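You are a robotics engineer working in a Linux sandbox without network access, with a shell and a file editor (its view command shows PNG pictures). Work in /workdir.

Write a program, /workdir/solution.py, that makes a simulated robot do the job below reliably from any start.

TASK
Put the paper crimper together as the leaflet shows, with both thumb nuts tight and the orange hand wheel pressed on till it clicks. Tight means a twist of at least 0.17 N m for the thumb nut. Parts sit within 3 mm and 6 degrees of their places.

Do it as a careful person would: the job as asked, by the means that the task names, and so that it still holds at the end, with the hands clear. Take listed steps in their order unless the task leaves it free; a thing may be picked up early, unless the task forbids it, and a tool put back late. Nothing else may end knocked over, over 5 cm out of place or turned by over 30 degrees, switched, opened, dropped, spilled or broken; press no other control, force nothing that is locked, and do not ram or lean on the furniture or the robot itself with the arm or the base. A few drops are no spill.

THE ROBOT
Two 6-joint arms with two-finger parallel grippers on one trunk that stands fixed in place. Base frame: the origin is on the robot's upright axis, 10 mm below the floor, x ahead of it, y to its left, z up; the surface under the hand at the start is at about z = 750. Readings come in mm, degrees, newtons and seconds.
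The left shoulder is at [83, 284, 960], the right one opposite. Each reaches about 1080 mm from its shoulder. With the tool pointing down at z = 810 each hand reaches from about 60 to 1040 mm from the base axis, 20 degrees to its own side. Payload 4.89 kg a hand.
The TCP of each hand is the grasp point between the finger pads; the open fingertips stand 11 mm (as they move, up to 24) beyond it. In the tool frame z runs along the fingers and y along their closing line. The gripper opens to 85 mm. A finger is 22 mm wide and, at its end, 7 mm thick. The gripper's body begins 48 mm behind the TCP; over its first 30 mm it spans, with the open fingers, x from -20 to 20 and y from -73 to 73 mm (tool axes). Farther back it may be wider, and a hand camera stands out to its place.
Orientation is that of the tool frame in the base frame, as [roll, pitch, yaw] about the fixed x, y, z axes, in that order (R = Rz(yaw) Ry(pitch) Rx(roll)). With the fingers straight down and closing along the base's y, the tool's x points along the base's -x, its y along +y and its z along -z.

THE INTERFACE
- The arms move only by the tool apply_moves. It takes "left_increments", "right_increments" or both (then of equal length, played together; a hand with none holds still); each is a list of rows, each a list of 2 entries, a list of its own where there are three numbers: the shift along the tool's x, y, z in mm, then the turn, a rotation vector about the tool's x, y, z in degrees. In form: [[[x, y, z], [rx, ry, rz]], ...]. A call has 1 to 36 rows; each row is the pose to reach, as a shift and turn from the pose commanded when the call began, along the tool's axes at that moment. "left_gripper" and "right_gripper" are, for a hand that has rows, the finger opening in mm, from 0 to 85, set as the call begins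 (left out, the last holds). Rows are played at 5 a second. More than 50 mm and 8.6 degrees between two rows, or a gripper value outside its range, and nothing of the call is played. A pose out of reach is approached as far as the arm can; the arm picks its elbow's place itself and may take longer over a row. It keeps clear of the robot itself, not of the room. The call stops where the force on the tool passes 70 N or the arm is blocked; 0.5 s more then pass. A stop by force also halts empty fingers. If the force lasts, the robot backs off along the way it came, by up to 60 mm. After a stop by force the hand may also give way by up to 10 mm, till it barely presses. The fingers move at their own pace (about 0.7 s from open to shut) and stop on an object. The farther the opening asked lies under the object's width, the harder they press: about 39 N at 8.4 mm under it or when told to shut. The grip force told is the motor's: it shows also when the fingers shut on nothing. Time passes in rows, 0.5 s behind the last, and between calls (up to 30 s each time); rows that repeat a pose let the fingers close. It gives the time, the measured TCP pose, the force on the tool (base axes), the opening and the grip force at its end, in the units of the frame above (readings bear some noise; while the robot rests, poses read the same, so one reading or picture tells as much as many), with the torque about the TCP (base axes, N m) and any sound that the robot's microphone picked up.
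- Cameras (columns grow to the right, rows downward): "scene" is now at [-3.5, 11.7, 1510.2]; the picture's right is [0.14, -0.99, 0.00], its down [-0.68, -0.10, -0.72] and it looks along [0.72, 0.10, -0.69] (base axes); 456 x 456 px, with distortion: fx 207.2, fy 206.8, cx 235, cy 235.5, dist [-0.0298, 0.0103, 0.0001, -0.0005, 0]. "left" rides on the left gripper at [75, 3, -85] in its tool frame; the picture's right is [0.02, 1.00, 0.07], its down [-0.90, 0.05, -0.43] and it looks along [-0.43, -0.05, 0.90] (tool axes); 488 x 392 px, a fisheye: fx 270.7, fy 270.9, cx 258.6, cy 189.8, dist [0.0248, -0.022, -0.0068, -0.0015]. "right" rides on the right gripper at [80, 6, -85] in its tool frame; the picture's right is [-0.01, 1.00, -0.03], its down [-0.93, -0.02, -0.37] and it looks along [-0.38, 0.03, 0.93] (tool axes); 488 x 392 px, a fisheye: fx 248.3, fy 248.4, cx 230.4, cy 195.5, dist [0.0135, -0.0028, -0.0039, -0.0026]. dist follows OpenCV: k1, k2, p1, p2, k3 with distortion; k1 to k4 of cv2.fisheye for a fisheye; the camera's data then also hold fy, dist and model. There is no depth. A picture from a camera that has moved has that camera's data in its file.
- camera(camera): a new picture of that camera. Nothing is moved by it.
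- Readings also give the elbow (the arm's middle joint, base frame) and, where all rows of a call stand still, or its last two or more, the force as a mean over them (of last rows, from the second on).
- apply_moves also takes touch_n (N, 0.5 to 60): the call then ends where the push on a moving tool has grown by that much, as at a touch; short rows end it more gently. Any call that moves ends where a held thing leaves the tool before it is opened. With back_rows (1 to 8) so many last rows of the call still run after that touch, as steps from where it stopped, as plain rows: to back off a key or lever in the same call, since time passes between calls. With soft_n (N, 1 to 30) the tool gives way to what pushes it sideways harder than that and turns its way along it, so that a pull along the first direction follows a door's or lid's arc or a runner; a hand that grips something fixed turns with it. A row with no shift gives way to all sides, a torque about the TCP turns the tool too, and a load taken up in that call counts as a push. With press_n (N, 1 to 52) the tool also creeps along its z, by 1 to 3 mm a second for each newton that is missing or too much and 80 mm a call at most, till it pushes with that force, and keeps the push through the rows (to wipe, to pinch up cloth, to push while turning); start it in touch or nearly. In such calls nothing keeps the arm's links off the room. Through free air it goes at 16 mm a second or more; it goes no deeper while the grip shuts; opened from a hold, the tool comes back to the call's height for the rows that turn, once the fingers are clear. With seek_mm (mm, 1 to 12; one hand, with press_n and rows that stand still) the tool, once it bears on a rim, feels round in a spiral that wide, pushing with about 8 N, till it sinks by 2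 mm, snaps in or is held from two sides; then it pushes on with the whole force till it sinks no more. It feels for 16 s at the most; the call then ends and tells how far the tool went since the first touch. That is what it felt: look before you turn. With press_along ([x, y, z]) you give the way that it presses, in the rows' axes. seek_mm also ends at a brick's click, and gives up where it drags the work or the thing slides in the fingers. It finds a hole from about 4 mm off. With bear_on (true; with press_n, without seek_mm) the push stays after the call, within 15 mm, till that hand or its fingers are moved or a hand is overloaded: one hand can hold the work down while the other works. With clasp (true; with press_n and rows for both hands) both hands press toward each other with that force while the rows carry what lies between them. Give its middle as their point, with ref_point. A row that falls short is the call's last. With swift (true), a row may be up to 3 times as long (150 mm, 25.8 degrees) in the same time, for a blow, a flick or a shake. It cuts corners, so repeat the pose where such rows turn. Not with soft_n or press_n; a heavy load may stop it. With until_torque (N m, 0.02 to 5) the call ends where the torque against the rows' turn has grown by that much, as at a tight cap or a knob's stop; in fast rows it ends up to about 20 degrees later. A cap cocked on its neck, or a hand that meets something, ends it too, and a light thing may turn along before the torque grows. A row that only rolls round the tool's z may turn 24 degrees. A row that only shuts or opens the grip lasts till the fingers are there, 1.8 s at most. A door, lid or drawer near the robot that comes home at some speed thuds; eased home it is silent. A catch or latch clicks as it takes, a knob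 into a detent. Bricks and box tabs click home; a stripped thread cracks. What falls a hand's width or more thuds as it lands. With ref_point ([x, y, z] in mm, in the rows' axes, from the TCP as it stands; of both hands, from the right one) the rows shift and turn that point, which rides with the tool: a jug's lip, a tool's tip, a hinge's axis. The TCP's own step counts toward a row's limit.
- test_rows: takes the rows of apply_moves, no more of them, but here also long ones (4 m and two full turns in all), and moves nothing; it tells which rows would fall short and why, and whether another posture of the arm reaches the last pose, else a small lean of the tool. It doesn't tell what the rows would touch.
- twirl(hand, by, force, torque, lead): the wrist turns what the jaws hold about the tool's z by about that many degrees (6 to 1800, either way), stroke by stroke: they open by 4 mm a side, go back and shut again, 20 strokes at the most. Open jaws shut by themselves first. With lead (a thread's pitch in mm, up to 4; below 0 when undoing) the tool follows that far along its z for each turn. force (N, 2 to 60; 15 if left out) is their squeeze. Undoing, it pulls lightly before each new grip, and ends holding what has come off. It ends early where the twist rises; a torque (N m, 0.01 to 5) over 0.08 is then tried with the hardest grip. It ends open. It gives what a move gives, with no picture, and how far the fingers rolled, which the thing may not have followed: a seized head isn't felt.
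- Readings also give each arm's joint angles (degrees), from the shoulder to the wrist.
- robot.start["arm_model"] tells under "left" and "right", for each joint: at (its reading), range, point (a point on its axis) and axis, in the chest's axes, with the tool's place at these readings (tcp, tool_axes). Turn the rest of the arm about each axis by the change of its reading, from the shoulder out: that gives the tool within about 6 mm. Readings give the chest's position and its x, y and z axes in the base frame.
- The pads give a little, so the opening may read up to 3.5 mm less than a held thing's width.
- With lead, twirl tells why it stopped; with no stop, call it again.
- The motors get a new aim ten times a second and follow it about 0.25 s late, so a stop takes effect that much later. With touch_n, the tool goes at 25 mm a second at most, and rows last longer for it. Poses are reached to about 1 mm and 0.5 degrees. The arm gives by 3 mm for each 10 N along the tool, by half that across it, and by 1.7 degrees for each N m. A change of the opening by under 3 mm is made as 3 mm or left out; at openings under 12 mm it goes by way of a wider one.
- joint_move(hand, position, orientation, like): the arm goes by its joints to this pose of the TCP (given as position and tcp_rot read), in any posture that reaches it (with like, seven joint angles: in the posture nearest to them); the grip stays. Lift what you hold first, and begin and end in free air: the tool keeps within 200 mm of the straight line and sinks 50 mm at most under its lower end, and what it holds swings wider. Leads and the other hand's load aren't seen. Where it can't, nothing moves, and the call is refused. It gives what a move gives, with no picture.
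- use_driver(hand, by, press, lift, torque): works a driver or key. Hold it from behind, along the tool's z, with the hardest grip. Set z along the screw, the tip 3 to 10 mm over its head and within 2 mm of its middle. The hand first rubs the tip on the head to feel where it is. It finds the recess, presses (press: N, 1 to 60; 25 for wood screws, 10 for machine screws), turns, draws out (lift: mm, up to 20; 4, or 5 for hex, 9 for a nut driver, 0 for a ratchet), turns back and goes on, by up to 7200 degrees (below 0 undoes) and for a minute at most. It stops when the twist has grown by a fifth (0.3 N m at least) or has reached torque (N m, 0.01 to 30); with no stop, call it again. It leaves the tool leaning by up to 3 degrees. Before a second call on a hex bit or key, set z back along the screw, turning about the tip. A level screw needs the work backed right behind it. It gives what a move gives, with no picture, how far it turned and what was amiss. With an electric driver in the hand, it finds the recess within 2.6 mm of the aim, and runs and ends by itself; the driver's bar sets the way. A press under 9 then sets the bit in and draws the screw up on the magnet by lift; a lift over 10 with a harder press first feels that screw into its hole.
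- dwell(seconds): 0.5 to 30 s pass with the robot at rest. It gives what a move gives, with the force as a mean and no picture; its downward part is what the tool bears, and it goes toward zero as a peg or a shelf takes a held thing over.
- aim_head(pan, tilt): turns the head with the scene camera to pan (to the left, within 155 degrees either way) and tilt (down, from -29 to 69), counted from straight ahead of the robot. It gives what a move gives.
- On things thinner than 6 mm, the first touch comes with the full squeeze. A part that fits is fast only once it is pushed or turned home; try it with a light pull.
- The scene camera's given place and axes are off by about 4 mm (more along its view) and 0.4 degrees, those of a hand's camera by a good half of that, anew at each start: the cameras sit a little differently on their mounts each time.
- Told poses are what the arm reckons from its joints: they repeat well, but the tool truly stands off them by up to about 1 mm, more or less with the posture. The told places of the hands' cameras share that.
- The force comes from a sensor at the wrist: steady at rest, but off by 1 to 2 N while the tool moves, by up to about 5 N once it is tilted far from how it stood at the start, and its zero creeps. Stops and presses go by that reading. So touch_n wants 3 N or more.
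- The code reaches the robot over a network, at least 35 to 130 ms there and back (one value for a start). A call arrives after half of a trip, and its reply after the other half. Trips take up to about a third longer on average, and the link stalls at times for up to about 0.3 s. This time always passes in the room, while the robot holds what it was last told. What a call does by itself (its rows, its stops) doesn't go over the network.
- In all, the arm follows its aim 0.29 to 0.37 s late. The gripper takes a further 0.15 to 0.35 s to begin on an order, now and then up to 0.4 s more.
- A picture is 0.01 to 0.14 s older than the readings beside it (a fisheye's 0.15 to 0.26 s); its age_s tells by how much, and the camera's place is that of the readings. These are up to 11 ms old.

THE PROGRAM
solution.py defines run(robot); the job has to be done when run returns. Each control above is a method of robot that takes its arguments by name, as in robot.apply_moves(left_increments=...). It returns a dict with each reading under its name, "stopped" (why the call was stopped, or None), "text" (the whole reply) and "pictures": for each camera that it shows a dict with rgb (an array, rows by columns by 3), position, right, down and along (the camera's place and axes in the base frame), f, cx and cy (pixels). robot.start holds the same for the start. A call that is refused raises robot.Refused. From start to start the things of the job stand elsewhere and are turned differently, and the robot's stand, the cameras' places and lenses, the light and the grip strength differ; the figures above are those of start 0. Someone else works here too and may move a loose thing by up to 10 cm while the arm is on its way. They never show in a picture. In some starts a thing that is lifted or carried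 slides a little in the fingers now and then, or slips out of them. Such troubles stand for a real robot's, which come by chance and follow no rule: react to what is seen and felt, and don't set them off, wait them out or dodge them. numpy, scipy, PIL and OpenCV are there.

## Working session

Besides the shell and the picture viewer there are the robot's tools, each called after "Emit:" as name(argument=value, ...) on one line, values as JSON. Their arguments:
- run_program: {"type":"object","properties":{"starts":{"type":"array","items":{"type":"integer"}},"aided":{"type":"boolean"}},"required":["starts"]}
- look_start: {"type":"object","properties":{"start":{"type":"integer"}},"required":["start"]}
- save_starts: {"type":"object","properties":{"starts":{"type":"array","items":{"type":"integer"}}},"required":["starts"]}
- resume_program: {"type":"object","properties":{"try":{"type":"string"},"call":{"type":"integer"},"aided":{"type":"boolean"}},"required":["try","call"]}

Start 0 reads:
t: 0.0
left_position: [526.8, 362.6, 1024.4]
left_tcp_rot: [-180.0, 0.0, -180.0]
left_wrist_force: [0.0, 0.0, 0.0]
left_moment: [0.0, 0.0, 0.0]
left_grip_width: 85.2
left_finger_force: 0.0
left_joint angles: [-9.5, -3.1, 0.0, 110.6, 107.6, 90.0, -9.5]
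left_elbow: [37.9, 409.1, 1384.1]
right_position: [636.3, -170.7, 1020.5]
right_tcp_rot: [-180.0, 0.0, 180.0]
right_wrist_force: [0.0, 0.0, 0.0]
right_moment: [0.0, 0.0, 0.0]
right_grip_width: 85.2
right_finger_force: 0.0
right_joint angles: [11.1, 18.5, 0.0, 86.4, 104.9, 90.0, 11.1]
right_elbow: [191.0, -387.0, 1363.1]
chest position: [0.0, 0.1, 960.0]
chest axes: [[1.0, 0.0, 0.0], [0.0, 1.0, 0.0], [0.0, 0.0, 1.0]]
head pan, tilt: [8.1, 43.6]
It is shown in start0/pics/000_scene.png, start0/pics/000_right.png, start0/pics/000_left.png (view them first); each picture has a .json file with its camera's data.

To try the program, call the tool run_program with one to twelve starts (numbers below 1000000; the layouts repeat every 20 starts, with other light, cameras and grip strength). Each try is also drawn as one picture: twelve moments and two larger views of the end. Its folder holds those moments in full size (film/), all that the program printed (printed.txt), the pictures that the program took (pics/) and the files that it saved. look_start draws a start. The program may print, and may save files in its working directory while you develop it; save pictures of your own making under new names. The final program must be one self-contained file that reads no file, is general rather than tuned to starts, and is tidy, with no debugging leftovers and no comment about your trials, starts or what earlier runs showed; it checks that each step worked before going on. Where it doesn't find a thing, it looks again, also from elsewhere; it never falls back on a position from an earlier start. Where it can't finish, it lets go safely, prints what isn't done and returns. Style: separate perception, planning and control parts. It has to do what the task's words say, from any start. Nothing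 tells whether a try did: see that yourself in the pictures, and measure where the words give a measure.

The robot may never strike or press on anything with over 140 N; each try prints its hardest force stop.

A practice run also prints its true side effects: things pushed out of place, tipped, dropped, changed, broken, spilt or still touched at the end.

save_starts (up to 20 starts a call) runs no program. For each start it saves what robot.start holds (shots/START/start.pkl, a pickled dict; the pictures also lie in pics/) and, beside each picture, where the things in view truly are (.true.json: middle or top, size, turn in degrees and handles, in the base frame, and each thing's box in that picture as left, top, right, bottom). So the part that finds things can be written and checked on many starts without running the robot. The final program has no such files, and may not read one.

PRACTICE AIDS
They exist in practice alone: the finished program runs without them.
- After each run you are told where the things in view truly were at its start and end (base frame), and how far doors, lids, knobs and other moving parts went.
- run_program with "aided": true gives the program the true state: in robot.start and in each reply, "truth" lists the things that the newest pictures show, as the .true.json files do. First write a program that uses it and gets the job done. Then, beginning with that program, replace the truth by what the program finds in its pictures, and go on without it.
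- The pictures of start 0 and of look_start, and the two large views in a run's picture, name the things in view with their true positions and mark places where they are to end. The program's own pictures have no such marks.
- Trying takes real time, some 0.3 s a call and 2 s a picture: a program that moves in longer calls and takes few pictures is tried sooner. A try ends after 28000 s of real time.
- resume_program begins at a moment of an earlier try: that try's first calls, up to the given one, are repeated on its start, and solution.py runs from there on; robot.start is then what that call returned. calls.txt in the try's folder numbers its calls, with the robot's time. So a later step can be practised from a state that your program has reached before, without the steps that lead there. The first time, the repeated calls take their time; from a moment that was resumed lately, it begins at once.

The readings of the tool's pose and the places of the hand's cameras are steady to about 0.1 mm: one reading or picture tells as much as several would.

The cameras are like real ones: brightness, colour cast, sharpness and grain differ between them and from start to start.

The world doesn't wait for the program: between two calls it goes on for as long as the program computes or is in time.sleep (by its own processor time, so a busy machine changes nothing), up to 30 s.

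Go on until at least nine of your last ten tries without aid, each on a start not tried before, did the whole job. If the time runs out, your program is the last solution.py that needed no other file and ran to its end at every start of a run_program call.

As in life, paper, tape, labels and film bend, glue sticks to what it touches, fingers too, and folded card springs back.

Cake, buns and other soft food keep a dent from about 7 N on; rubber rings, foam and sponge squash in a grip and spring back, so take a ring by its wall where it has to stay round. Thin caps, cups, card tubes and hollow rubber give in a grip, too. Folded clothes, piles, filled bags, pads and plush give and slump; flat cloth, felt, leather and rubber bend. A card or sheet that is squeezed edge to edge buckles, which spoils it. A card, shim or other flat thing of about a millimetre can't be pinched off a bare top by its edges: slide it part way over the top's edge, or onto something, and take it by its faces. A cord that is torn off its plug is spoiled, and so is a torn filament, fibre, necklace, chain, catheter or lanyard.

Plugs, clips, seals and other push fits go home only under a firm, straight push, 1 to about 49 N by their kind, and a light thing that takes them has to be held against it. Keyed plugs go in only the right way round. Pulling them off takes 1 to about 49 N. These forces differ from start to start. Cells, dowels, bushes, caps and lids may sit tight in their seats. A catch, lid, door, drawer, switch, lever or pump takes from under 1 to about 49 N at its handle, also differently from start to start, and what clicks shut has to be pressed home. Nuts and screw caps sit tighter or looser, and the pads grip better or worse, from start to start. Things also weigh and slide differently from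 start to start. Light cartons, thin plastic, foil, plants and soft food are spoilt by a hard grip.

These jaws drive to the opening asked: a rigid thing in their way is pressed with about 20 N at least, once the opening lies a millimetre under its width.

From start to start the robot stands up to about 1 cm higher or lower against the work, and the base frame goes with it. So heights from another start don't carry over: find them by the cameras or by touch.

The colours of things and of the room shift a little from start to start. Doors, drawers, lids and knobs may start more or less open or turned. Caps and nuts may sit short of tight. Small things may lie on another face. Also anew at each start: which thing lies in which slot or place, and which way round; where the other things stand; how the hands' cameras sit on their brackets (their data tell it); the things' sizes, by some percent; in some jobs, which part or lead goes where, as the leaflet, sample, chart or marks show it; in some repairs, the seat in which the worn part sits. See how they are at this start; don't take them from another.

```bash
cd /workdir; ls -laR . | head -60; cat start0/pics/*.json; nproc; free -g; python3 -c "import cv2, scipy, numpy; print(cv2.__version__, scipy.__version__, numpy.__version__)"; pip list 2>/dev/null
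```

```text
.:
total 16
drwxr-xr-x  4 agent agent 4096 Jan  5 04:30 .
drwxr-xr-x 22 root  root  4096 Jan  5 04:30 ..
drwxr-xr-x  2 agent agent 4096 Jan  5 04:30 pics
drwxr-xr-x  3 agent agent 4096 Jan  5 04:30 start0

./pics:
total 8
drwxr-xr-x 2 agent agent 4096 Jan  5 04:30 .
drwxr-xr-x 4 agent agent 4096 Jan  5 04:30 ..

./start0:
total 12
drwxr-xr-x 3 agent agent 4096 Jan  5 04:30 .
drwxr-xr-x 4 agent agent 4096 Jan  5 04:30 ..
drwxr-xr-x 2 agent agent 4096 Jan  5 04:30 pics

./start0/pics:
total 860
drwxr-xr-x 2 agent agent   4096 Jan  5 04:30 .
drwxr-xr-x 3 agent agent   4096 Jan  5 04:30 ..
-rw-r--r-- 1 agent agent    275 Jan  1  1970 000_left.json
-rw-r--r-- 1 agent agent 255475 Jan  1  1970 000_left.png
-rw-r--r-- 1 agent agent    273 Jan  1  1970 000_right.json
-rw-r--r-- 1 agent agent 305386 Jan  1  1970 000_right.png
-rw-r--r-- 1 agent agent    273 Jan  1  1970 000_scene.json
-rw-r--r-- 1 agent agent 294245 Jan  1  1970 000_scene.png
{"position": [450.9, 365.0, 1109.4], "right": [-0.0185, 0.9975, -0.0679], "down": [0.9023, 0.0459, 0.4286], "along": [0.4306, -0.0533, -0.9009], "f": 270.7, "cx": 258.6, "cy": 189.8, "fy": 270.9, "dist": [0.0248, -0.022, -0.0068, -0.0015], "model": "fisheye", "age_s": 0.231}{"position": [555.8, -164.7, 1106.4], "right": [0.0064, 0.9995, 0.0303], "down": [0.927, -0.0173, 0.3746], "along": [0.375, 0.0257, -0.9266], "f": 248.3, "cx": 230.4, "cy": 195.5, "fy": 248.4, "dist": [0.0135, -0.0028, -0.0039, -0.0026], "model": "fisheye", "age_s": 0.161}{"position": [-3.5, 11.7, 1510.2], "right": [0.1416, -0.9899, 0.0], "down": [-0.6825, -0.0976, -0.7244], "along": [0.7171, 0.1025, -0.6894], "f": 207.2, "cx": 235.0, "cy": 235.5, "fy": 206.8, "dist": [-0.0298, 0.0103, 0.0001, -0.0005, 0], "model": "radial", "age_s": 0.029}2
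               total        used        free      shared  buff/cache   available
Mem:               3           0           3           0           0           3
Swap:              0           0           0
4.12.0 1.16.1 2.3.5
```

View /workdir/start0/pics/000_scene.png

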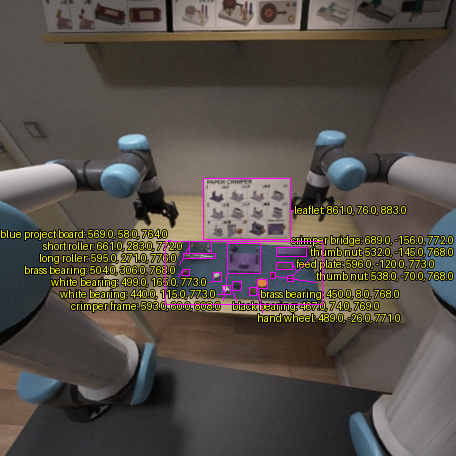

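View /workdir/start0/pics/000_right.png

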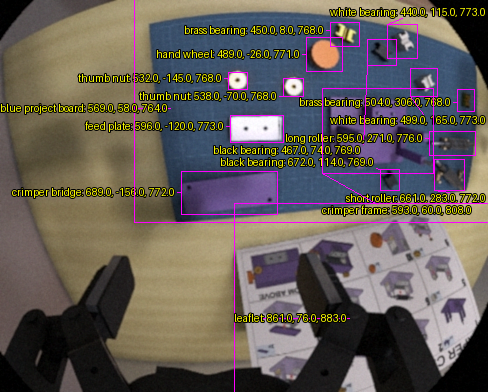

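View /workdir/start0/pics/000_left.png

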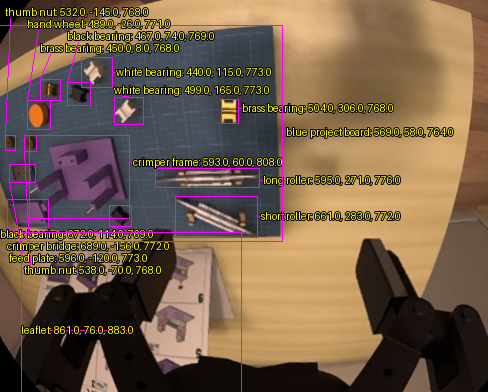

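Emit:
save_starts(starts=[0,1,2,3,4,5,6,7,8,9,10,11,12,13,14,15,16,17,18,19])

```text
shots/0: start.pkl, pics/000_scene.true.json, pics/000_right.true.json, pics/000_left.true.json
shots/1: start.pkl, pics/000_scene.true.json, pics/000_right.true.json, pics/000_left.true.json
shots/2: start.pkl, pics/000_scene.true.json, pics/000_right.true.json, pics/000_left.true.json
shots/3: start.pkl, pics/000_scene.true.json, pics/000_right.true.json, pics/000_left.true.json
shots/4: start.pkl, pics/000_scene.true.json, pics/000_right.true.json, pics/000_left.true.json
shots/5: start.pkl, pics/000_scene.true.json, pics/000_right.true.json, pics/000_left.true.json
shots/6: start.pkl, pics/000_scene.true.json, pics/000_right.true.json, pics/000_left.true.json
shots/7: start.pkl, pics/000_scene.true.json, pics/000_right.true.json, pics/000_left.true.json
shots/8: start.pkl, pics/000_scene.true.json, pics/000_right.true.json, pics/000_left.true.json
shots/9: start.pkl, pics/000_scene.true.json, pics/000_right.true.json, pics/000_left.true.json
shots/10: start.pkl, pics/000_scene.true.json, pics/000_right.true.json, pics/000_left.true.json
shots/11: start.pkl, pics/000_scene.true.json, pics/000_right.true.json, pics/000_left.true.json
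shots/12: start.pkl, pics/000_scene.true.json, pics/000_right.true.json, pics/000_left.true.json
shots/13: start.pkl, pics/000_scene.true.json, pics/000_right.true.json, pics/000_left.true.json
shots/14: start.pkl, pics/000_scene.true.json, pics/000_right.true.json, pics/000_left.true.json
shots/15: start.pkl, pics/000_scene.true.json, pics/000_right.true.json, pics/000_left.true.json
shots/16: start.pkl, pics/000_scene.true.json, pics/000_right.true.json, pics/000_left.true.json
shots/17: start.pkl, pics/000_scene.true.json, pics/000_right.true.json, pics/000_left.true.json
shots/18: start.pkl, pics/000_scene.true.json, pics/000_right.true.json, pics/000_left.true.json
shots/19: start.pkl, pics/000_scene.true.json, pics/000_right.true.json, pics/000_left.true.json
```

```bash
cd /workdir; ls -R shots | head -40; cat shots/0/pics/*scene*.true.json shots/0/*scene*.true.json
```

```text
shots:
0
1
10
11
12
13
14
15
16
17
18
19
2
3
4
5
6
7
8
9

shots/0:
pics
start.pkl

shots/0/pics:
000_left.json
000_left.png
000_left.true.json
000_right.json
000_right.png
000_right.true.json
000_scene.json
000_scene.png
000_scene.true.json

shots/1:
pics
start.pkl
{"time_s": 0.0, "things": [{"name": "brass bearing", "centre": [504.0, 306.0, 768.0], "size": [18.0, 28.0, 13.0], "yaw": 89.0, "tilt": 0, "foot_top_z": [761.0, 775.0], "box": [182, 269, 189, 275]}, {"name": "brass bearing", "centre": [450.0, 8.0, 768.0], "size": [18.0, 28.0, 13.0], "yaw": 163.0, "tilt": 0, "foot_top_z": [761.0, 775.0], "box": [249, 287, 256, 295]}, {"name": "white bearing", "centre": [499.0, 165.0, 773.0], "size": [18.0, 28.0, 23.0], "yaw": -143.0, "tilt": 0, "foot_top_z": [761.0, 784.0], "box": [213, 272, 221, 281]}, {"name": "white bearing", "centre": [440.0, 115.0, 773.0], "size": [18.0, 28.0, 23.0], "yaw":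 -56.0, "tilt": 0, "foot_top_z": [761.0, 784.0], "box": [222, 285, 230, 294]}, {"name": "black bearing", "centre": [467.0, 74.0, 769.0], "size": [18.0, 28.0, 15.0], "yaw": -26.0, "tilt": 0, "foot_top_z": [761.0, 776.0], "box": [232, 281, 241, 290]}, {"name": "black bearing", "centre": [672.0, 114.0, 769.0], "size": [18.0, 28.0, 15.0], "yaw": -48.0, "tilt": 0, "foot_top_z": [761.0, 776.0]}, {"name": "long roller", "centre": [595.0, 271.0, 776.0], "size": [22.0, 22.0, 148.0], "yaw": 4.0, "tilt": 90, "foot_top_z": [764.0, 789.0], "box": [183, 253, 215, 258]}, {"name": "short roller", "centre": [661.0, 283.0, 772.0], "size": [22.0, 22.0, 133.0], "yaw": -25.0, "tilt": 90, "foot_top_z": [760.0, 785.0], "box": [189, 241, 211, 253]}, {"name": "crimper bridge", "centre": [689.0, -156.0, 772.0], "size": [136.0, 49.0, 8.0], "yaw": -84.0, "tilt": 0, "foot_top_z": [768.0, 775.0], "box": [276, 247, 306, 256]}, {"name": "feed plate", "centre": [596.0, -120.0, 773.0], "size": [68.0, 32.0, 10.0], "yaw": -89.0, "tilt": 0, "foot_top_z": [768.0, 778.0], "box": [276, 262, 292, 269]}, {"name": "hand wheel", "centre": [489.0, -26.0, 771.0], "size": [40.0, 40.0, 19.0], "yaw": -61.0, "tilt": 0, "foot_top_z": [761.0, 780.0], "box": [257, 279, 267, 288]}, {"name": "thumb nut", "centre": [538.0, -70.0, 768.0], "size": [24.0, 24.0, 13.0], "yaw": 70.0, "tilt": 0, "foot_top_z": [761.0, 775.0], "box": [270, 272, 275, 278]}, {"name": "thumb nut", "centre": [532.0, -145.0, 768.0], "size": [24.0, 24.0, 13.0], "yaw": -26.0, "tilt": 0, "foot_top_z": [761.0, 775.0], "box": [287, 275, 293, 281]}, {"name": "crimper frame", "centre": [593.0, 60.0, 808.0], "size": [142.0, 102.0, 94.0], "yaw": -86.0, "tilt": 0, "foot_top_z": [761.0, 855.0], "box": [227, 243, 260, 273]}, {"name": "blue project board", "centre": [569.0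, 58.0, 764.0], "size": [625.0, 303.0, 27.0], "yaw": -86.0, "tilt": 0, "foot_top_z": [750.0, 777.0], "box": [165, 241, 322, 304]}, {"name": "leaflet", "centre": [861.0, 76.0, 883.0], "size": [420.0, 193.0, 265.0], "yaw": -81.0, "tilt": 0, "foot_top_z": [750.0, 1015.0], "box": [203, 178, 290, 239]}]}cat: 'shots/0/*scene*.true.json': No such file or directory
```

```bash
cd /workdir; cat > t1.py <<'E'
import json,glob,pickle
for s in range(20):
    T={}
    for c in ['scene','left','right']:
        d=json.load(open(f'shots/{s}/pics/000_{c}.true.json'))
        for t in d['things']:
            T[(t['name'],tuple(t['centre']))]=t
    st=pickle.load(open(f'shots/{s}/start.pkl','rb'))
    print('==',s, st['left_position'],st['right_position'],st.get('head pan, tilt'))
    for k in sorted(T):
        t=T[k]
        print('  ',t['name'],t['centre'],t['size'],t['yaw'],t['tilt'],t['foot_top_z'],{a:b for a,b in t.items() if a not in('name','centre','size','yaw','tilt','foot_top_z','box')} or '')
print(st.keys()); print(st['text']); print(st['arm_model'])
E
python3 t1.py > t1.txt; head -105 t1.txt; tail -30 t1.txt
```

```text
== 0 [526.8, 362.6, 1024.4] [636.3, -170.7, 1020.5] [8.1, 43.6]
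   black bearing [467.0, 74.0, 769.0] [18.0, 28.0, 15.0] -26.0 0 [761.0, 776.0] 
   black bearing [672.0, 114.0, 769.0] [18.0, 28.0, 15.0] -48.0 0 [761.0, 776.0] 
   blue project board [569.0, 58.0, 764.0] [625.0, 303.0, 27.0] -86.0 0 [750.0, 777.0] 
   brass bearing [450.0, 8.0, 768.0] [18.0, 28.0, 13.0] 163.0 0 [761.0, 775.0] 
   brass bearing [504.0, 306.0, 768.0] [18.0, 28.0, 13.0] 89.0 0 [761.0, 775.0] 
   crimper bridge [689.0, -156.0, 772.0] [136.0, 49.0, 8.0] -84.0 0 [768.0, 775.0] 
   crimper frame [593.0, 60.0, 808.0] [142.0, 102.0, 94.0] -86.0 0 [761.0, 855.0] 
   feed plate [596.0, -120.0, 773.0] [68.0, 32.0, 10.0] -89.0 0 [768.0, 778.0] 
   hand wheel [489.0, -26.0, 771.0] [40.0, 40.0, 19.0] -61.0 0 [761.0, 780.0] 
   leaflet [861.0, 76.0, 883.0] [420.0, 193.0, 265.0] -81.0 0 [750.0, 1015.0] 
   long roller [595.0, 271.0, 776.0] [22.0, 22.0, 148.0] 4.0 90 [764.0, 789.0] 
   short roller [661.0, 283.0, 772.0] [22.0, 22.0, 133.0] -25.0 90 [760.0, 785.0] 
   thumb nut [532.0, -145.0, 768.0] [24.0, 24.0, 13.0] -26.0 0 [761.0, 775.0] 
   thumb nut [538.0, -70.0, 768.0] [24.0, 24.0, 13.0] 70.0 0 [761.0, 775.0] 
   white bearing [440.0, 115.0, 773.0] [18.0, 28.0, 23.0] -56.0 0 [761.0, 784.0] 
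   white bearing [499.0, 165.0, 773.0] [18.0, 28.0, 23.0] -143.0 0 [761.0, 784.0] 
== 1 [624.5, 246.8, 1088.8] [521.0, -206.4, 1002.6] [0.2, 58.1]
   black bearing [302.0, 4.0, 751.0] [18.0, 29.0, 15.0] 127.0 24 [738.0, 765.0] 
   black bearing [430.0, 253.0, 757.0] [18.0, 29.0, 15.0] 174.0 0 [749.0, 765.0] 
   blue project board [471.0, 2.0, 752.0] [633.0, 307.0, 28.0] -92.0 0 [738.0, 766.0] 
   brass bearing [408.0, -121.0, 756.0] [18.0, 29.0, 13.0] -11.0 0 [749.0, 763.0] 
   brass bearing [595.0, 17.0, 756.0] [18.0, 29.0, 13.0] -147.0 0 [749.0, 763.0] 
   crimper bridge [575.0, -209.0, 760.0] [138.0, 50.0, 8.0] -109.0 0 [756.0, 764.0] 
   crimper frame [496.0, 1.0, 797.0] [144.0, 104.0, 95.0] -92.0 0 [749.0, 845.0] 
   feed plate [479.0, -181.0, 761.0] [69.0, 33.0, 11.0] 80.0 0 [756.0, 767.0] 
   hand wheel [374.0, -293.0, 759.0] [40.0, 40.0, 19.0] 85.0 0 [749.0, 769.0] 
   leaflet [771.0, -83.0, 871.0] [420.0, 193.0, 265.0] -87.0 0 [738.0, 1003.0] 
   long roller [521.0, 214.0, 765.0] [22.0, 22.0, 150.0] -2.0 90 [752.0, 777.0] 
   short roller [588.0, 219.0, 765.0] [22.0, 22.0, 135.0] -2.0 90 [752.0, 777.0] 
   thumb nut [399.0, -13.0, 756.0] [24.0, 24.0, 13.0] -173.0 0 [749.0, 763.0] 
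   thumb nut [417.0, -228.0, 756.0] [24.0, 24.0, 13.0] 54.0 0 [749.0, 763.0] 
   white bearing [443.0, 209.0, 761.0] [18.0, 29.0, 23.0] -28.0 0 [749.0, 772.0] 
   white bearing [616.0, 124.0, 761.0] [18.0, 29.0, 23.0] -11.0 0 [749.0, 772.0] 
== 2 [630.2, 303.5, 1054.8] [593.4, -258.8, 1065.5] [-5.0, 53.0]
   black bearing [434.0, 114.0, 756.0] [18.0, 28.0, 15.0] -123.0 0 [748.0, 763.0] 
   black bearing [705.0, -131.0, 756.0] [18.0, 28.0, 15.0] 100.0 0 [748.0, 763.0] 
   blue project board [582.0, -48.0, 751.0] [624.0, 302.0, 27.0] -89.0 0 [737.0, 764.0] 
   brass bearing [517.0, 106.0, 755.0] [18.0, 28.0, 13.0] 82.0 0 [748.0, 762.0] 
   brass bearing [531.0, 191.0, 755.0] [18.0, 28.0, 13.0] -129.0 0 [748.0, 762.0] 
   crimper bridge [685.0, -286.0, 759.0] [136.0, 49.0, 8.0] 85.0 0 [755.0, 763.0] 
   crimper frame [606.0, -48.0, 795.0] [142.0, 102.0, 94.0] -89.0 0 [748.0, 842.0] 
   feed plate [602.0, -244.0, 760.0] [68.0, 32.0, 10.0] 127.0 0 [755.0, 765.0] 
   hand wheel [502.0, -178.0, 758.0] [40.0, 40.0, 19.0] -76.0 0 [748.0, 767.0] 
   leaflet [891.0, -97.0, 870.0] [420.0, 193.0, 265.0] -90.0 0 [737.0, 1002.0] 
   long roller [621.0, 162.0, 763.0] [22.0, 22.0, 148.0] 1.0 90 [751.0, 776.0] 
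   short roller [699.0, 181.0, 759.0] [22.0, 22.0, 133.0] 151.0 90 [747.0, 772.0] 
   thumb nut [448.0, -96.0, 755.0] [24.0, 24.0, 13.0] 55.0 0 [748.0, 762.0] 
   thumb nut [555.0, -154.0, 755.0] [24.0, 24.0, 13.0] -57.0 0 [748.0, 762.0] 
   white bearing [579.0, 139.0, 760.0] [18.0, 28.0, 23.0] 84.0 0 [748.0, 771.0] 
   white bearing [583.0, 103.0, 760.0] [18.0, 28.0, 23.0] 71.0 0 [748.0, 771.0] 
== 3 [548.2, 116.6, 1060.7] [576.3, -454.8, 1014.1] [-12.9, 54.6]
   black bearing [389.0, 103.0, 760.0] [18.0, 29.0, 15.0] 112.0 31 [745.0, 775.0] 
   black bearing [647.0, -170.0, 764.0] [18.0, 29.0, 15.0] -143.0 0 [757.0, 772.0] 
   blue project board [543.0, -108.0, 759.0] [636.0, 308.0, 28.0] -93.0 0 [745.0, 773.0] 
   brass bearing [406.0, -49.0, 763.0] [18.0, 29.0, 13.0] 159.0 0 [757.0, 770.0] 
   brass bearing [506.0, 146.0, 763.0] [18.0, 29.0, 13.0] -69.0 0 [757.0, 770.0] 
   crimper bridge [618.0, -325.0, 766.0] [139.0, 50.0, 8.0] -132.0 4 [757.0, 775.0] 
   crimper frame [568.0, -109.0, 805.0] [144.0, 104.0, 96.0] -93.0 0 [757.0, 852.0] 
   feed plate [549.0, -291.0, 769.0] [69.0, 33.0, 11.0] -96.0 0 [763.0, 774.0] 
   hand wheel [409.0, -201.0, 766.0] [40.0, 40.0, 19.0] -172.0 0 [757.0, 776.0] 
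   leaflet [854.0, -104.0, 878.0] [420.0, 193.0, 265.0] -105.0 0 [745.0, 1010.0] 
   long roller [595.0, 104.0, 772.0] [22.0, 22.0, 151.0] -3.0 90 [759.0, 785.0] 
   short roller [663.0, 109.0, 768.0] [22.0, 22.0, 136.0] -150.0 90 [755.0, 780.0] 
   thumb nut [461.0, -376.0, 763.0] [24.0, 24.0, 13.0] 4.0 0 [757.0, 770.0] 
   thumb nut [472.0, -299.0, 763.0] [24.0, 24.0, 13.0] -46.0 0 [757.0, 770.0] 
   white bearing [465.0, -109.0, 768.0] [18.0, 29.0, 23.0] 88.0 0 [757.0, 780.0] 
   white bearing [669.0, 4.0, 768.0] [18.0, 29.0, 23.0] -128.0 0 [757.0, 780.0] 
== 4 [684.9, 386.0, 1048.8] [657.1, -309.2, 1105.2] [6.5, 53.0]
   black bearing [348.0, 6.0, 766.0] [18.0, 29.0, 15.0] -7.0 0 [759.0, 774.0] 
   black bearing [621.0, -79.0, 766.0] [18.0, 29.0, 15.0] 3.0 0 [759.0, 774.0] 
   brass bearing [357.0, 94.0, 765.0] [18.0, 29.0, 13.0] 103.0 0 [759.0, 772.0] 
   brass bearing [431.0, 303.0, 765.0] [18.0, 29.0, 13.0] -114.0 0 [759.0, 772.0] 
   crimper bridge [586.0, -198.0, 769.0] [137.0, 50.0, 8.0] -92.0 0 [765.0, 773.0] 
   feed plate [508.0, -171.0, 771.0] [69.0, 32.0, 10.0] -91.0 0 [765.0, 776.0] 
   hand wheel [438.0, -277.0, 768.0] [40.0, 40.0, 19.0] -110.0 0 [759.0, 778.0] 
   leaflet [777.0, -14.0, 880.0] [420.0, 193.0, 265.0] -88.0 0 [747.0, 1013.0] 
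   long roller [522.0, 223.0, 774.0] [22.0, 22.0, 149.0] 2.0 90 [761.0, 787.0] 
   short roller [586.0, 227.0, 770.0] [22.0, 22.0, 135.0] 145.0 90 [757.0, 782.0] 
   thumb nut [375.0, -208.0, 765.0] [24.0, 24.0, 13.0] -159.0 0 [759.0, 772.0] 
   thumb nut [470.0, -114.0, 765.0] [24.0, 24.0, 13.0] 114.0 0 [759.0, 772.0] 
   white bearing [596.0, -7.0, 770.0] [18.0, 29.0, 23.0] 13.0 0 [759.0, 782.0] 
   white bearing [611.0, 48.0, 770.0] [18.0, 29.0, 23.0] 9.0 0 [759.0, 782.0] 
== 5 [545.7, 253.9, 1097.3] [525.5, -195.0, 1087.3] [4.8, 50.9]
   black bearing [438.0, -146.0, 765.0] [19.0, 30.0, 16.0] -3.0 0 [757.0, 773.0] 
   black bearing [484.0, 203.0, 765.0] [19.0, 30.0, 16.0] -119.0 0 [757.0, 773.0] 
   blue project board [518.0, -13.0, 759.0] [654.0, 317.0, 29.0] -92.0 0 [745.0, 774.0] 
   brass bearing [389.0, 261.0, 764.0] [19.0, 30.0, 14.0] -122.0 0 [757.0, 771.0] 
   brass bearing [471.0, 263.0, 764.0] [19.0, 30.0, 14.0] 20.0 0 [757.0, 771.0] 
   crimper bridge [620.0, -249.0, 768.0] [143.0, 52.0, 8.0] -90.0 0 [764.0, 772.0] 
   crimper frame [544.0, -13.0, 806.0] [149.0, 107.0, 99.0] -92.0 0 [757.0, 855.0] 
   feed plate [528.0, -201.0, 769.0] [71.0, 34.0, 11.0] -95.0 0 [764.0, 775.0] 
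   hand wheel [378.0, -20.0, 767.0] [42.0, 42.0, 20.0] 155.0 0 [757.0, 777.0] 
   leaflet [831.0, -39.0, 877.0] [420.0, 193.0, 265.0] -86.0 0 [745.0, 1010.0] 
   long roller [551.0, 210.0, 768.0] [23.0, 23.0, 155.0] -1.0 90 [755.0, 781.0] 
   short roller [638.0, 212.0, 772.0] [23.0, 23.0, 140.0] 178.0 90 [759.0, 786.0] 
   thumb nut [522.0, -114.0, 764.0] [25.0, 25.0, 14.0] 63.0 0 [757.0, 771.0] 
   thumb nut [637.0, -104.0, 764.0] [25.0, 25.0, 14.0] -110.0 0 [757.0, 771.0] 
   white bearing [439.0, 219.0, 769.0] [19.0, 30.0, 24.0] -92.0 0 [757.0, 780.0] 
   white bearing [466.0, 12.0, 769.0] [19.0, 30.0, 24.0] -160.0 0 [757.0, 780.0] 
== 6 [594.2, 193.0, 1100.7] [624.8, -371.6, 1031.6] [-11.1, 52.1]
   black bearing [515.0, -105.0, 757.0] [19.0, 30.0, 16.0] 65.0 0 [749.0, 765.0] 
   black bearing [577.0, 155.0, 757.0] [19.0, 30.0, 16.0] 73.0 0 [749.0, 765.0] 
   blue project board [584.0, -121.0, 751.0] [659.0, 320.0, 29.0] -94.0 0 [737.0, 766.0] 
   brass bearing [479.0, 2.0, 756.0] [19.0, 30.0, 14.0] -119.0 0 [749.0, 763.0] 
   hand wheel [482.0, -369.0, 750.0] [39.0, 39.0, 19.0] -117.0 19 [733.0, 768.0] 
   leaflet [743.0, -100.0, 872.0] [420.0, 193.0, 265.0] -85.0 0 [739.0, 1004.0] 
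   long roller [493.0, 153.0, 765.0] [21.0, 21.0, 145.0] 2.0 90 [752.0, 777.0] 
   short roller [557.0, 163.0, 761.0] [21.0, 21.0, 130.0] 155.0 90 [748.0, 773.0] 
   thumb nut [374.0, -231.0, 756.0] [23.0, 23.0, 13.0] 159.0 0 [750.0, 763.0] 
   thumb nut [412.0, -313.0, 756.0] [23.0, 23.0, 13.0] 162.0 0 [750.0, 763.0] 
   white bearing [394.0, 10.0, 761.0] [18.0, 28.0, 22.0] 12.0 0 [750.0, 772.0] 
   white bearing [399.0, -149.0, 761.0] [18.0, 28.0, 22.0] 94.0 0 [750.0, 772.0] 
dict_keys(['stopped', 'text', 't', 'left_position', 'left_tcp_rot', 'left_wrist_force', 'left_moment', 'left_grip_width', 'left_finger_force', 'left_joint angles', 'left_elbow', 'right_position', 'right_tcp_rot', 'right_wrist_force', 'right_moment', 'right_grip_width', 'right_finger_force', 'right_joint angles', 'right_elbow', 'chest position', 'chest axes', 'head pan, tilt', 'pictures', 'arm_model'])
t: 0.0
left_position: [617.7, 264.5, 1071.5]
left_tcp_rot: [-180.0, 0.0, 180.0]
left_wrist_force: [0.0, 0.0, 0.0]
left_moment: [0.0, 0.0, 0.0]
left_grip_width: 85.1
left_finger_force: 0.2
left_joint angles: [2.2, 10.4, 0.0, 89.1, 99.5, 90.0, 2.2]
left_elbow: [136.0, 409.9, 1378.0]
right_position: [521.8, -308.2, 1046.9]
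right_tcp_rot: [180.0, 0.0, 180.0]
right_wrist_force: [0.0, 0.0, 0.0]
right_moment: [0.0, 0.0, 0.0]
right_grip_width: 85.1
right_finger_force: 0.1
right_joint angles: [-2.7, -3.3, 0.0, 107.3, 104.0, 90.0, -2.7]
right_elbow: [36.1, -412.1, 1383.9]
chest position: [-0.0, 0.0, 960.1]
chest axes: [[1.0, 0.0, 0.0], [0.0, 1.0, 0.0], [0.0, 0.0, 1.0]]
head pan, tilt: [-5.2, 68.8]
{'left': {'at': [2.19, 10.36, 0.0, 89.13, 99.51, 90.0, 2.2], 'range': [[-170.0, 170.0], [-95.0, 112.0], [0.0, 0.0], [2.0, 164.0], [-66.0, 273.0], [-170.0, 170.0], [-175.0, 175.0]], 'point': [[60.0, 420.0, 0.0], [54.7, 282.1, 0.0], [54.7, 282.1, 0.0], [136.1, 410.1, 418.1], [522.5, 395.3, 353.5], [517.6, 268.4, 353.5], [617.6, 264.5, 253.5]], 'axis': [[0.0, 0.0, -1.0], [0.0383, 0.9993, 0.0], [0.0, 0.0, 0.0], [0.0383, 0.9993, 0.0], [-0.0383, -0.9993, 0.0], [0.9993, -0.0383, 0.0004], [-0.0004, 0.0001, 1.0]], 'slides': [False, False, False, False, False, False, False], 'tcp': [617.6, 264.5, 111.4], 'tool_axes': [[-1.0, -0.0001, -0.0004], [-0.0001, 1.0, -0.0001], [0.0004, -0.0001, -1.0]]}, 'right': {'at': [-2.75, -3.26, 0.0, 107.31, 104.01, 90.05, -2.71], 'range': [[-170.0, 170.0], [-95.0, 112.0], [0.0, 0.0], [2.0, 164.0], [-66.0, 273.0], [-170.0, 170.0], [-175.0, 175.0]], 'point': [[60.0, -420.0, 0.0], [66.6, -282.2, 0.0], [66.6, -282.2, 0.0], [36.2, -411.9, 424.3], [416.0, -430.1, 329.1], [422.1, -303.2, 329.1], [521.9, -308.1, 229.1]], 'axis': [[0.0, 0.0, 1.0], [0.0479, 0.9989, 0.0], [0.0, 0.0, 0.0], [0.0479, 0.9989, 0.0], [-0.0479, -0.9989, 0.0], [-0.9989, 0.0479, 0.0008], [-0.0008, -0.0008, -1.0]], 'slides': [False, False, False, False, False, False, False], 'tcp': [521.8, -308.2, 87.0], 'tool_axes': [[-1.0, 0.0006, 0.0008], [0.0006, 1.0, -0.0008], [-0.0008, -0.0008, -1.0]]}}
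```

```bash
cd /workdir; mkdir -p v; cat > t2.py <<'E'
import pickle,cv2,numpy as np
ims=[]
for s in range(20):
    st=pickle.load(open(f'shots/{s}/start.pkl','rb'))
    im=st['pictures']['scene']['rgb'][150:330,130:370]
    ims.append(cv2.resize(im,None,fx=1.6,fy=1.6,interpolation=cv2.INTER_CUBIC))
g=np.vstack([np.hstack(ims[i*4:i*4+4]) for i in range(5)])
cv2.imwrite('v/a.png',g[...,::-1])
E
python3 t2.py
```

```text
(no output)
```

View /workdir/v/a.png

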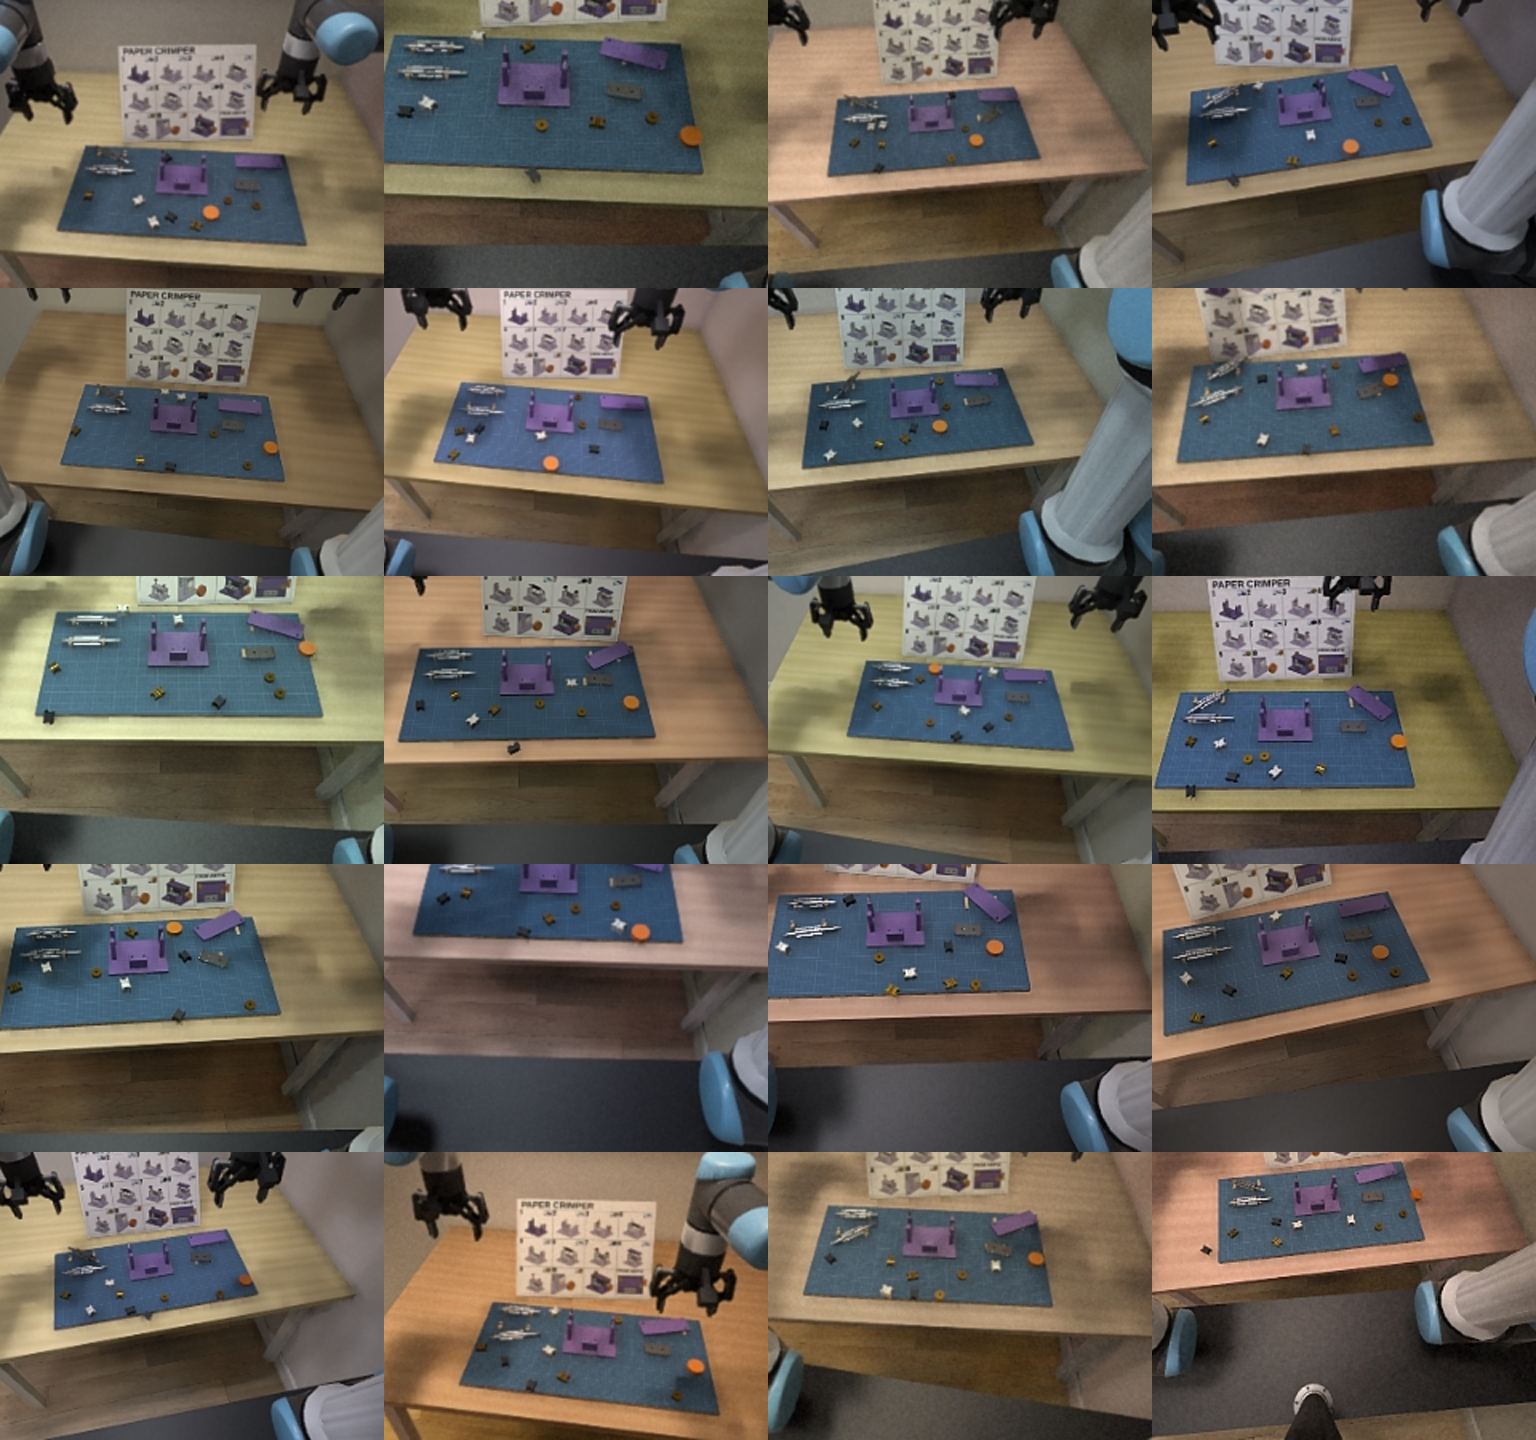

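```bash
cd /workdir; python3 - <<'E'
import json
for s in range(20):
    T={}
    for c in ['scene','left','right']:
        d=json.load(open(f'shots/{s}/pics/000_{c}.true.json'))
        for t in d['things']:
            T[(t['name'],tuple(t['centre']))]=t
    out=[]
    fr=[t for t in T.values() if t['name']=='crimper frame']
    lf=[t for t in T.values() if t['name']=='leaflet'][0]
    tz=lf['foot_top_z'][0]
    for t in T.values():
        if t['name'] in('leaflet','blue project board','crimper frame'): continue
        if t['tilt'] not in (0,90) or t['foot_top_z'][0]<tz+6: out.append((t['name'],t['tilt'],t['foot_top_z'][0]-tz))
    ro=[(t['name'][0],t['yaw'],t['centre'][2]-tz) for t in T.values() if 'roller' in t['name']]
    print(s,len(T),tz,fr[0]['centre'] if fr else None,fr[0]['yaw'] if fr else None,fr[0]['size'][0] if fr else None,lf['centre'][:2],lf['yaw'],out,ro)
E
cat > base.py <<'E'
import math, numpy as np, cv2, pickle
from scipy.spatial.transform import Rotation as Rot
def rpy2R(a): return Rot.from_euler('xyz',a,degrees=True).as_matrix()
def R2rpy(R): return Rot.from_matrix(R).as_euler('xyz',degrees=True)
def Rz(d): return Rot.from_euler('z',d,degrees=True).as_matrix()
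def Ry(d): return Rot.from_euler('y',d,degrees=True).as_matrix()
def Rx(d): return Rot.from_euler('x',d,degrees=True).as_matrix()
DOWN=np.diag([-1.,1,-1])
class Arm:
    def __init__(s,robot,side):
        s.r=robot; s.side=side; s.take(robot.start); s.cp=s.p.copy(); s.cR=s.R.copy()
    def take(s,o):
        s.o=o; s.p=np.array(o[s.side+'_position'],float); s.R=rpy2R(o[s.side+'_tcp_rot']); s.f=np.array(o[s.side+'_wrist_force']); s.w=o[s.side+'_grip_width']
    def go(s,p,R=None,grip=None,step=40,**kw):
        p=np.array(p,float); R=s.cR if R is None else R
        d=s.cR.T@(p-s.cp); rv=Rot.from_matrix(s.cR.T@R).as_rotvec(degrees=True)
        n=max(1,math.ceil(np.linalg.norm(d)/step),math.ceil(np.linalg.norm(rv)/8))
        rows=[[list(map(float,d*(i+1)/n)),list(map(float,rv*(i+1)/n))] for i in range(n)]
        rows.append(rows[-1])
        a={s.side+'_increments':rows}
        if grip is not None: a[s.side+'_gripper']=grip
        o=s.r.apply_moves(**a,**kw); s.take(o)
        if o['stopped'] or np.linalg.norm(s.p-p)>3:
            print('SHORT',o['text'][:300],s.p-p); s.cp=s.p.copy(); s.cR=s.R.copy()
        else: s.cp=p; s.cR=R
        return o
E
cat base.py > solution.py; cat >> solution.py <<'E'
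def run(robot):
    T=robot.start['truth']
    print(T)
    T=T['things'] if isinstance(T,dict) else T
    get=lambda n:[t for t in T if t['name']==n]
    L=Arm(robot,'left'); R=Arm(robot,'right')
    def mount(a):
        c=robot.start['pictures'][a.side]
        return a.R.T@(np.array(c['position'])-a.p), a.R.T@np.array(c['along'])
    M={a.side:mount(a) for a in (L,R)}
    def look(a,pt,dist,Rt):
        cp,al=M[a.side]
        p=np.array(pt)-Rt@(cp+al*dist)
        print('look',a.side,p)
        o=a.go(p,Rt)
        print(o['text'], list(o['pictures']))
        o=robot.camera(camera=a.side)
    lf=np.array(get('leaflet')[0]['centre']); fr=np.array(get('crimper frame')[0]['centre'])
    look(R,lf,330,Rz(9)@Ry(-35))
    for dy,dz,dx in [(-100,50,30),(100,50,10),(100,-50,-30),(-100,-50,-30)]:
        look(R,lf+[dx,dy,dz],190,Rz(9)@Ry(-35))
    look(R,fr,200,DOWN)
    look(R,fr,200,Ry(-30))
    look(R,fr,200,Ry(22))
    look(R,fr,220,Rz(90)@Ry(-20))
E
```

```text
0 16 750.0 [593.0, 60.0, 808.0] -86.0 142.0 [861.0, 76.0] -81.0 [] [('l', 4.0, 26.0), ('s', -25.0, 22.0)]
1 16 738.0 [496.0, 1.0, 797.0] -92.0 144.0 [771.0, -83.0] -87.0 [('black bearing', 24, 0.0)] [('l', -2.0, 27.0), ('s', -2.0, 27.0)]
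2 16 737.0 [606.0, -48.0, 795.0] -89.0 142.0 [891.0, -97.0] -90.0 [] [('l', 1.0, 26.0), ('s', 151.0, 22.0)]
3 16 745.0 [568.0, -109.0, 805.0] -93.0 144.0 [854.0, -104.0] -105.0 [('black bearing', 31, 0.0), ('crimper bridge', 4, 12.0)] [('l', -3.0, 27.0), ('s', -150.0, 23.0)]
4 14 747.0 None None None [777.0, -14.0] -88.0 [] [('l', 2.0, 27.0), ('s', 145.0, 23.0)]
5 16 745.0 [544.0, -13.0, 806.0] -92.0 149.0 [831.0, -39.0] -86.0 [] [('l', -1.0, 23.0), ('s', 178.0, 27.0)]
6 16 737.0 [610.0, -123.0, 799.0] -94.0 150.0 [890.0, -136.0] -99.0 [] [('l', -4.0, 28.0), ('s', 50.0, 23.0)]
7 16 738.0 [520.0, -26.0, 799.0] -91.0 148.0 [781.0, 40.0] -86.0 [('long roller', 88, 9.0)] [('l', 10.0, 25.0), ('s', -145.0, 24.0)]
8 16 732.0 [585.0, 1.0, 792.0] -87.0 145.0 [852.0, -87.0] -85.0 [('black bearing', 41, 0.0)] [('l', 3.0, 27.0), ('s', 3.0, 27.0)]
9 16 745.0 [561.0, 16.0, 805.0] -89.0 147.0 [831.0, -59.0] -93.0 [('black bearing', 90, 0.0)] [('l', 1.0, 27.0), ('s', -179.0, 27.0)]
10 16 738.0 [640.0, -25.0, 797.0] -86.0 145.0 [901.0, -21.0] -87.0 [] [('l', 4.0, 27.0), ('s', -176.0, 27.0)]
11 16 746.0 [500.0, 16.0, 807.0] -92.0 148.0 [784.0, 14.0] -90.0 [('black bearing', 36, -1.0)] [('l', -2.0, 27.0), ('s', -142.0, 23.0)]
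12 16 737.0 [604.0, 28.0, 797.0] -87.0 146.0 [879.0, -22.0] -85.0 [] [('l', 3.0, 27.0), ('s', -177.0, 27.0)]Traceback (most recent call last):
  File "<stdin>", line 10, in <module>
IndexError: list index out of range
```

Emit:
run_program(starts=[0], aided=true)

```text
start 0: the program ran to its end; ended at 13 s after 18 calls; force stops 0; side effects: crimper frame is still touched; picture: runs/002_start0/film.png
truly, at the start (base frame, mm): brass bearing middle [504.0, 306.0, 768.0], turned 89.0 degrees; brass bearing middle [450.0, 8.0, 768.0], turned 163.0 degrees; white bearing middle [499.0, 165.0, 773.0], turned -143.0 degrees; white bearing middle [440.0, 115.0, 773.0], turned -56.0 degrees; black bearing middle [467.0, 74.0, 769.0], turned -26.0 degrees; black bearing middle [672.0, 114.0, 769.0], turned -48.0 degrees; long roller middle [595.0, 271.0, 776.0], turned 4.0 degrees; short roller middle [661.0, 283.0, 772.0], turned -25.0 degrees; crimper bridge middle [689.0, -156.0, 772.0], turned -84.0 degrees; feed plate middle [596.0, -120.0, 773.0], turned -89.0 degrees; hand wheel middle [489.0, -26.0, 771.0], turned -61.0 degrees; thumb nut middle [538.0, -70.0, 768.0], turned 70.0 degrees; thumb nut middle [532.0, -145.0, 768.0], turned -26.0 degrees; crimper frame middle [593.0, 60.0, 808.0], turned -86.0 degrees; blue project board middle [569.0, 58.0, 764.0], turned -86.0 degrees; leaflet middle [861.0, 76.0, 883.0], turned -81.0 degrees
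truly, at the end (base frame, mm): brass bearing middle [504.0, 306.0, 768.0], turned 89.0 degrees; brass bearing middle [450.0, 9.0, 768.0], turned 163.0 degrees; white bearing middle [499.0, 165.0, 773.0], turned -143.0 degrees; white bearing middle [440.0, 115.0, 773.0], turned -56.0 degrees; black bearing middle [467.0, 74.0, 769.0], turned -26.0 degrees; black bearing middle [672.0, 114.0, 769.0], turned -48.0 degrees; long roller middle [595.0, 271.0, 776.0], turned 4.0 degrees; short roller middle [661.0, 283.0, 772.0], turned -25.0 degrees; crimper bridge middle [689.0, -156.0, 772.0], turned -84.0 degrees; feed plate middle [596.0, -120.0, 773.0], turned -89.0 degrees; hand wheel middle [489.0, -26.0, 771.0], turned -61.0 degrees; thumb nut middle [538.0, -70.0, 768.0], turned 70.0 degrees; thumb nut middle [532.0, -145.0, 768.0], turned -26.0 degrees; crimper frame middle [593.0, 60.0, 808.0], turned -86.0 degrees; blue project board middle [569.0, 58.0, 764.0], turned -86.0 degrees; leaflet middle [861.0, 76.0, 883.0], turned -81.0 degrees
2, -0.1]
left_moment: [-0.02, 0.09, 0.0]
left_grip_width: 85.2
left_finger_force: 0.1
left_joint angles: [-9.6, -3.1, 0.0, 110.6, 107.6, 90.0, -9.5]
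left_elbow: [37.9, 409.1, 1384.1]
right_pos [ 58.94289872  -1.96       123.72028256]
t: 12.2
left_position: [526.7, 362.6, 1024.5]
left_tcp_rot: [-180.0, 0.0, -180.0]
left_wrist_force: [0.6, 0.2, -0.1]
left_moment: [-0.02, 0.09, 0.0]
left_grip_width: 85.2
left_finger_force: 0.1
left_joint angles: [-9.6, -3.1, 0.0, 110.6, 107.6, 90.0, -9.5]
left_elbow: [37.9, 409.1, 1384.1]
right_position: [609.6, 46.9, 841.6]
right_tcp_rot: [-179.5, -54.8, 179.7]
right_wrist_force: [2.2, -2.0, 8.1]
right_moment: [-0.13, -0.2, -0.04]
right_grip_width: 86.0
right_finger_force: 0.8
right_joint angles: [23.3, 82.5, 0.0, 0.8, 30.8, 71.4, 14.1]
right_elbow: [444.0, -247.0, 1014.9]
right hand out of reach, approached as far as the arm can: row 1 (row 1: joint 3 at its end (1 is at the shoulder); short by 6.0 mm and 7.0 degrees)
right joints allow a turn about the tool's z of: [160.0, -180.0]
chest position: [-0.1, 0.1, 960.0]
chest axes: [[1.0, 0.0, 0.0001], [0.0, 1.0, 0.0], [-0.0001, 0.0, 1.0]]
head pan, tilt: [8.1, 43.6] []
look right [604.654      102.22134519 697.84541628]
SHORT t: 13.2
left_position: [526.8, 362.6, 1024.5]
left_tcp_rot: [-180.0, 0.0, -180.0]
left_wrist_force: [0.6, 0.2, 0.3]
left_moment: [-0.02, 0.08, 0.0]
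left_grip_width: 85.2
left_finger_force: 0.2
left_joint angles: [-9.6, -3.1, 0.0, 110.6, 107.6, 90.0, -9.5]
left_elbow: [37.9, 409.1, 1384.1]
right_posi [  4.346      -55.62134519 143.45458372]
t: 13.2
left_position: [526.8, 362.6, 1024.5]
left_tcp_rot: [-180.0, 0.0, -180.0]
left_wrist_force: [0.6, 0.2, 0.3]
left_moment: [-0.02, 0.08, 0.0]
left_grip_width: 85.2
left_finger_force: 0.2
left_joint angles: [-9.6, -3.1, 0.0, 110.6, 107.6, 90.0, -9.5]
left_elbow: [37.9, 409.1, 1384.1]
right_position: [609.0, 46.6, 841.3]
right_tcp_rot: [-179.5, -55.0, 179.7]
right_wrist_force: [2.0, -2.0, 8.2]
right_moment: [-0.12, -0.21, -0.06]
right_grip_width: 86.0
right_finger_force: 0.7
right_joint angles: [23.3, 82.1, 0.0, 1.8, 31.2, 71.4, 14.0]
right_elbow: [443.9, -247.0, 1018.2]
right hand out of reach, approached as far as the arm can: row 1 (row 1: joint 3 at its end (1 is at the shoulder); short by 9.0 mm and 7.0 degrees)
right joints allow a turn about the tool's z of: [160.0, -180.0]
chest position: [-0.1, 0.1, 960.0]
chest axes: [[1.0, 0.0, 0.0001], [0.0, 1.0, 0.0], [-0.0001, 0.0, 1.0]]
head pan, tilt: [8.1, 43.6] []
```

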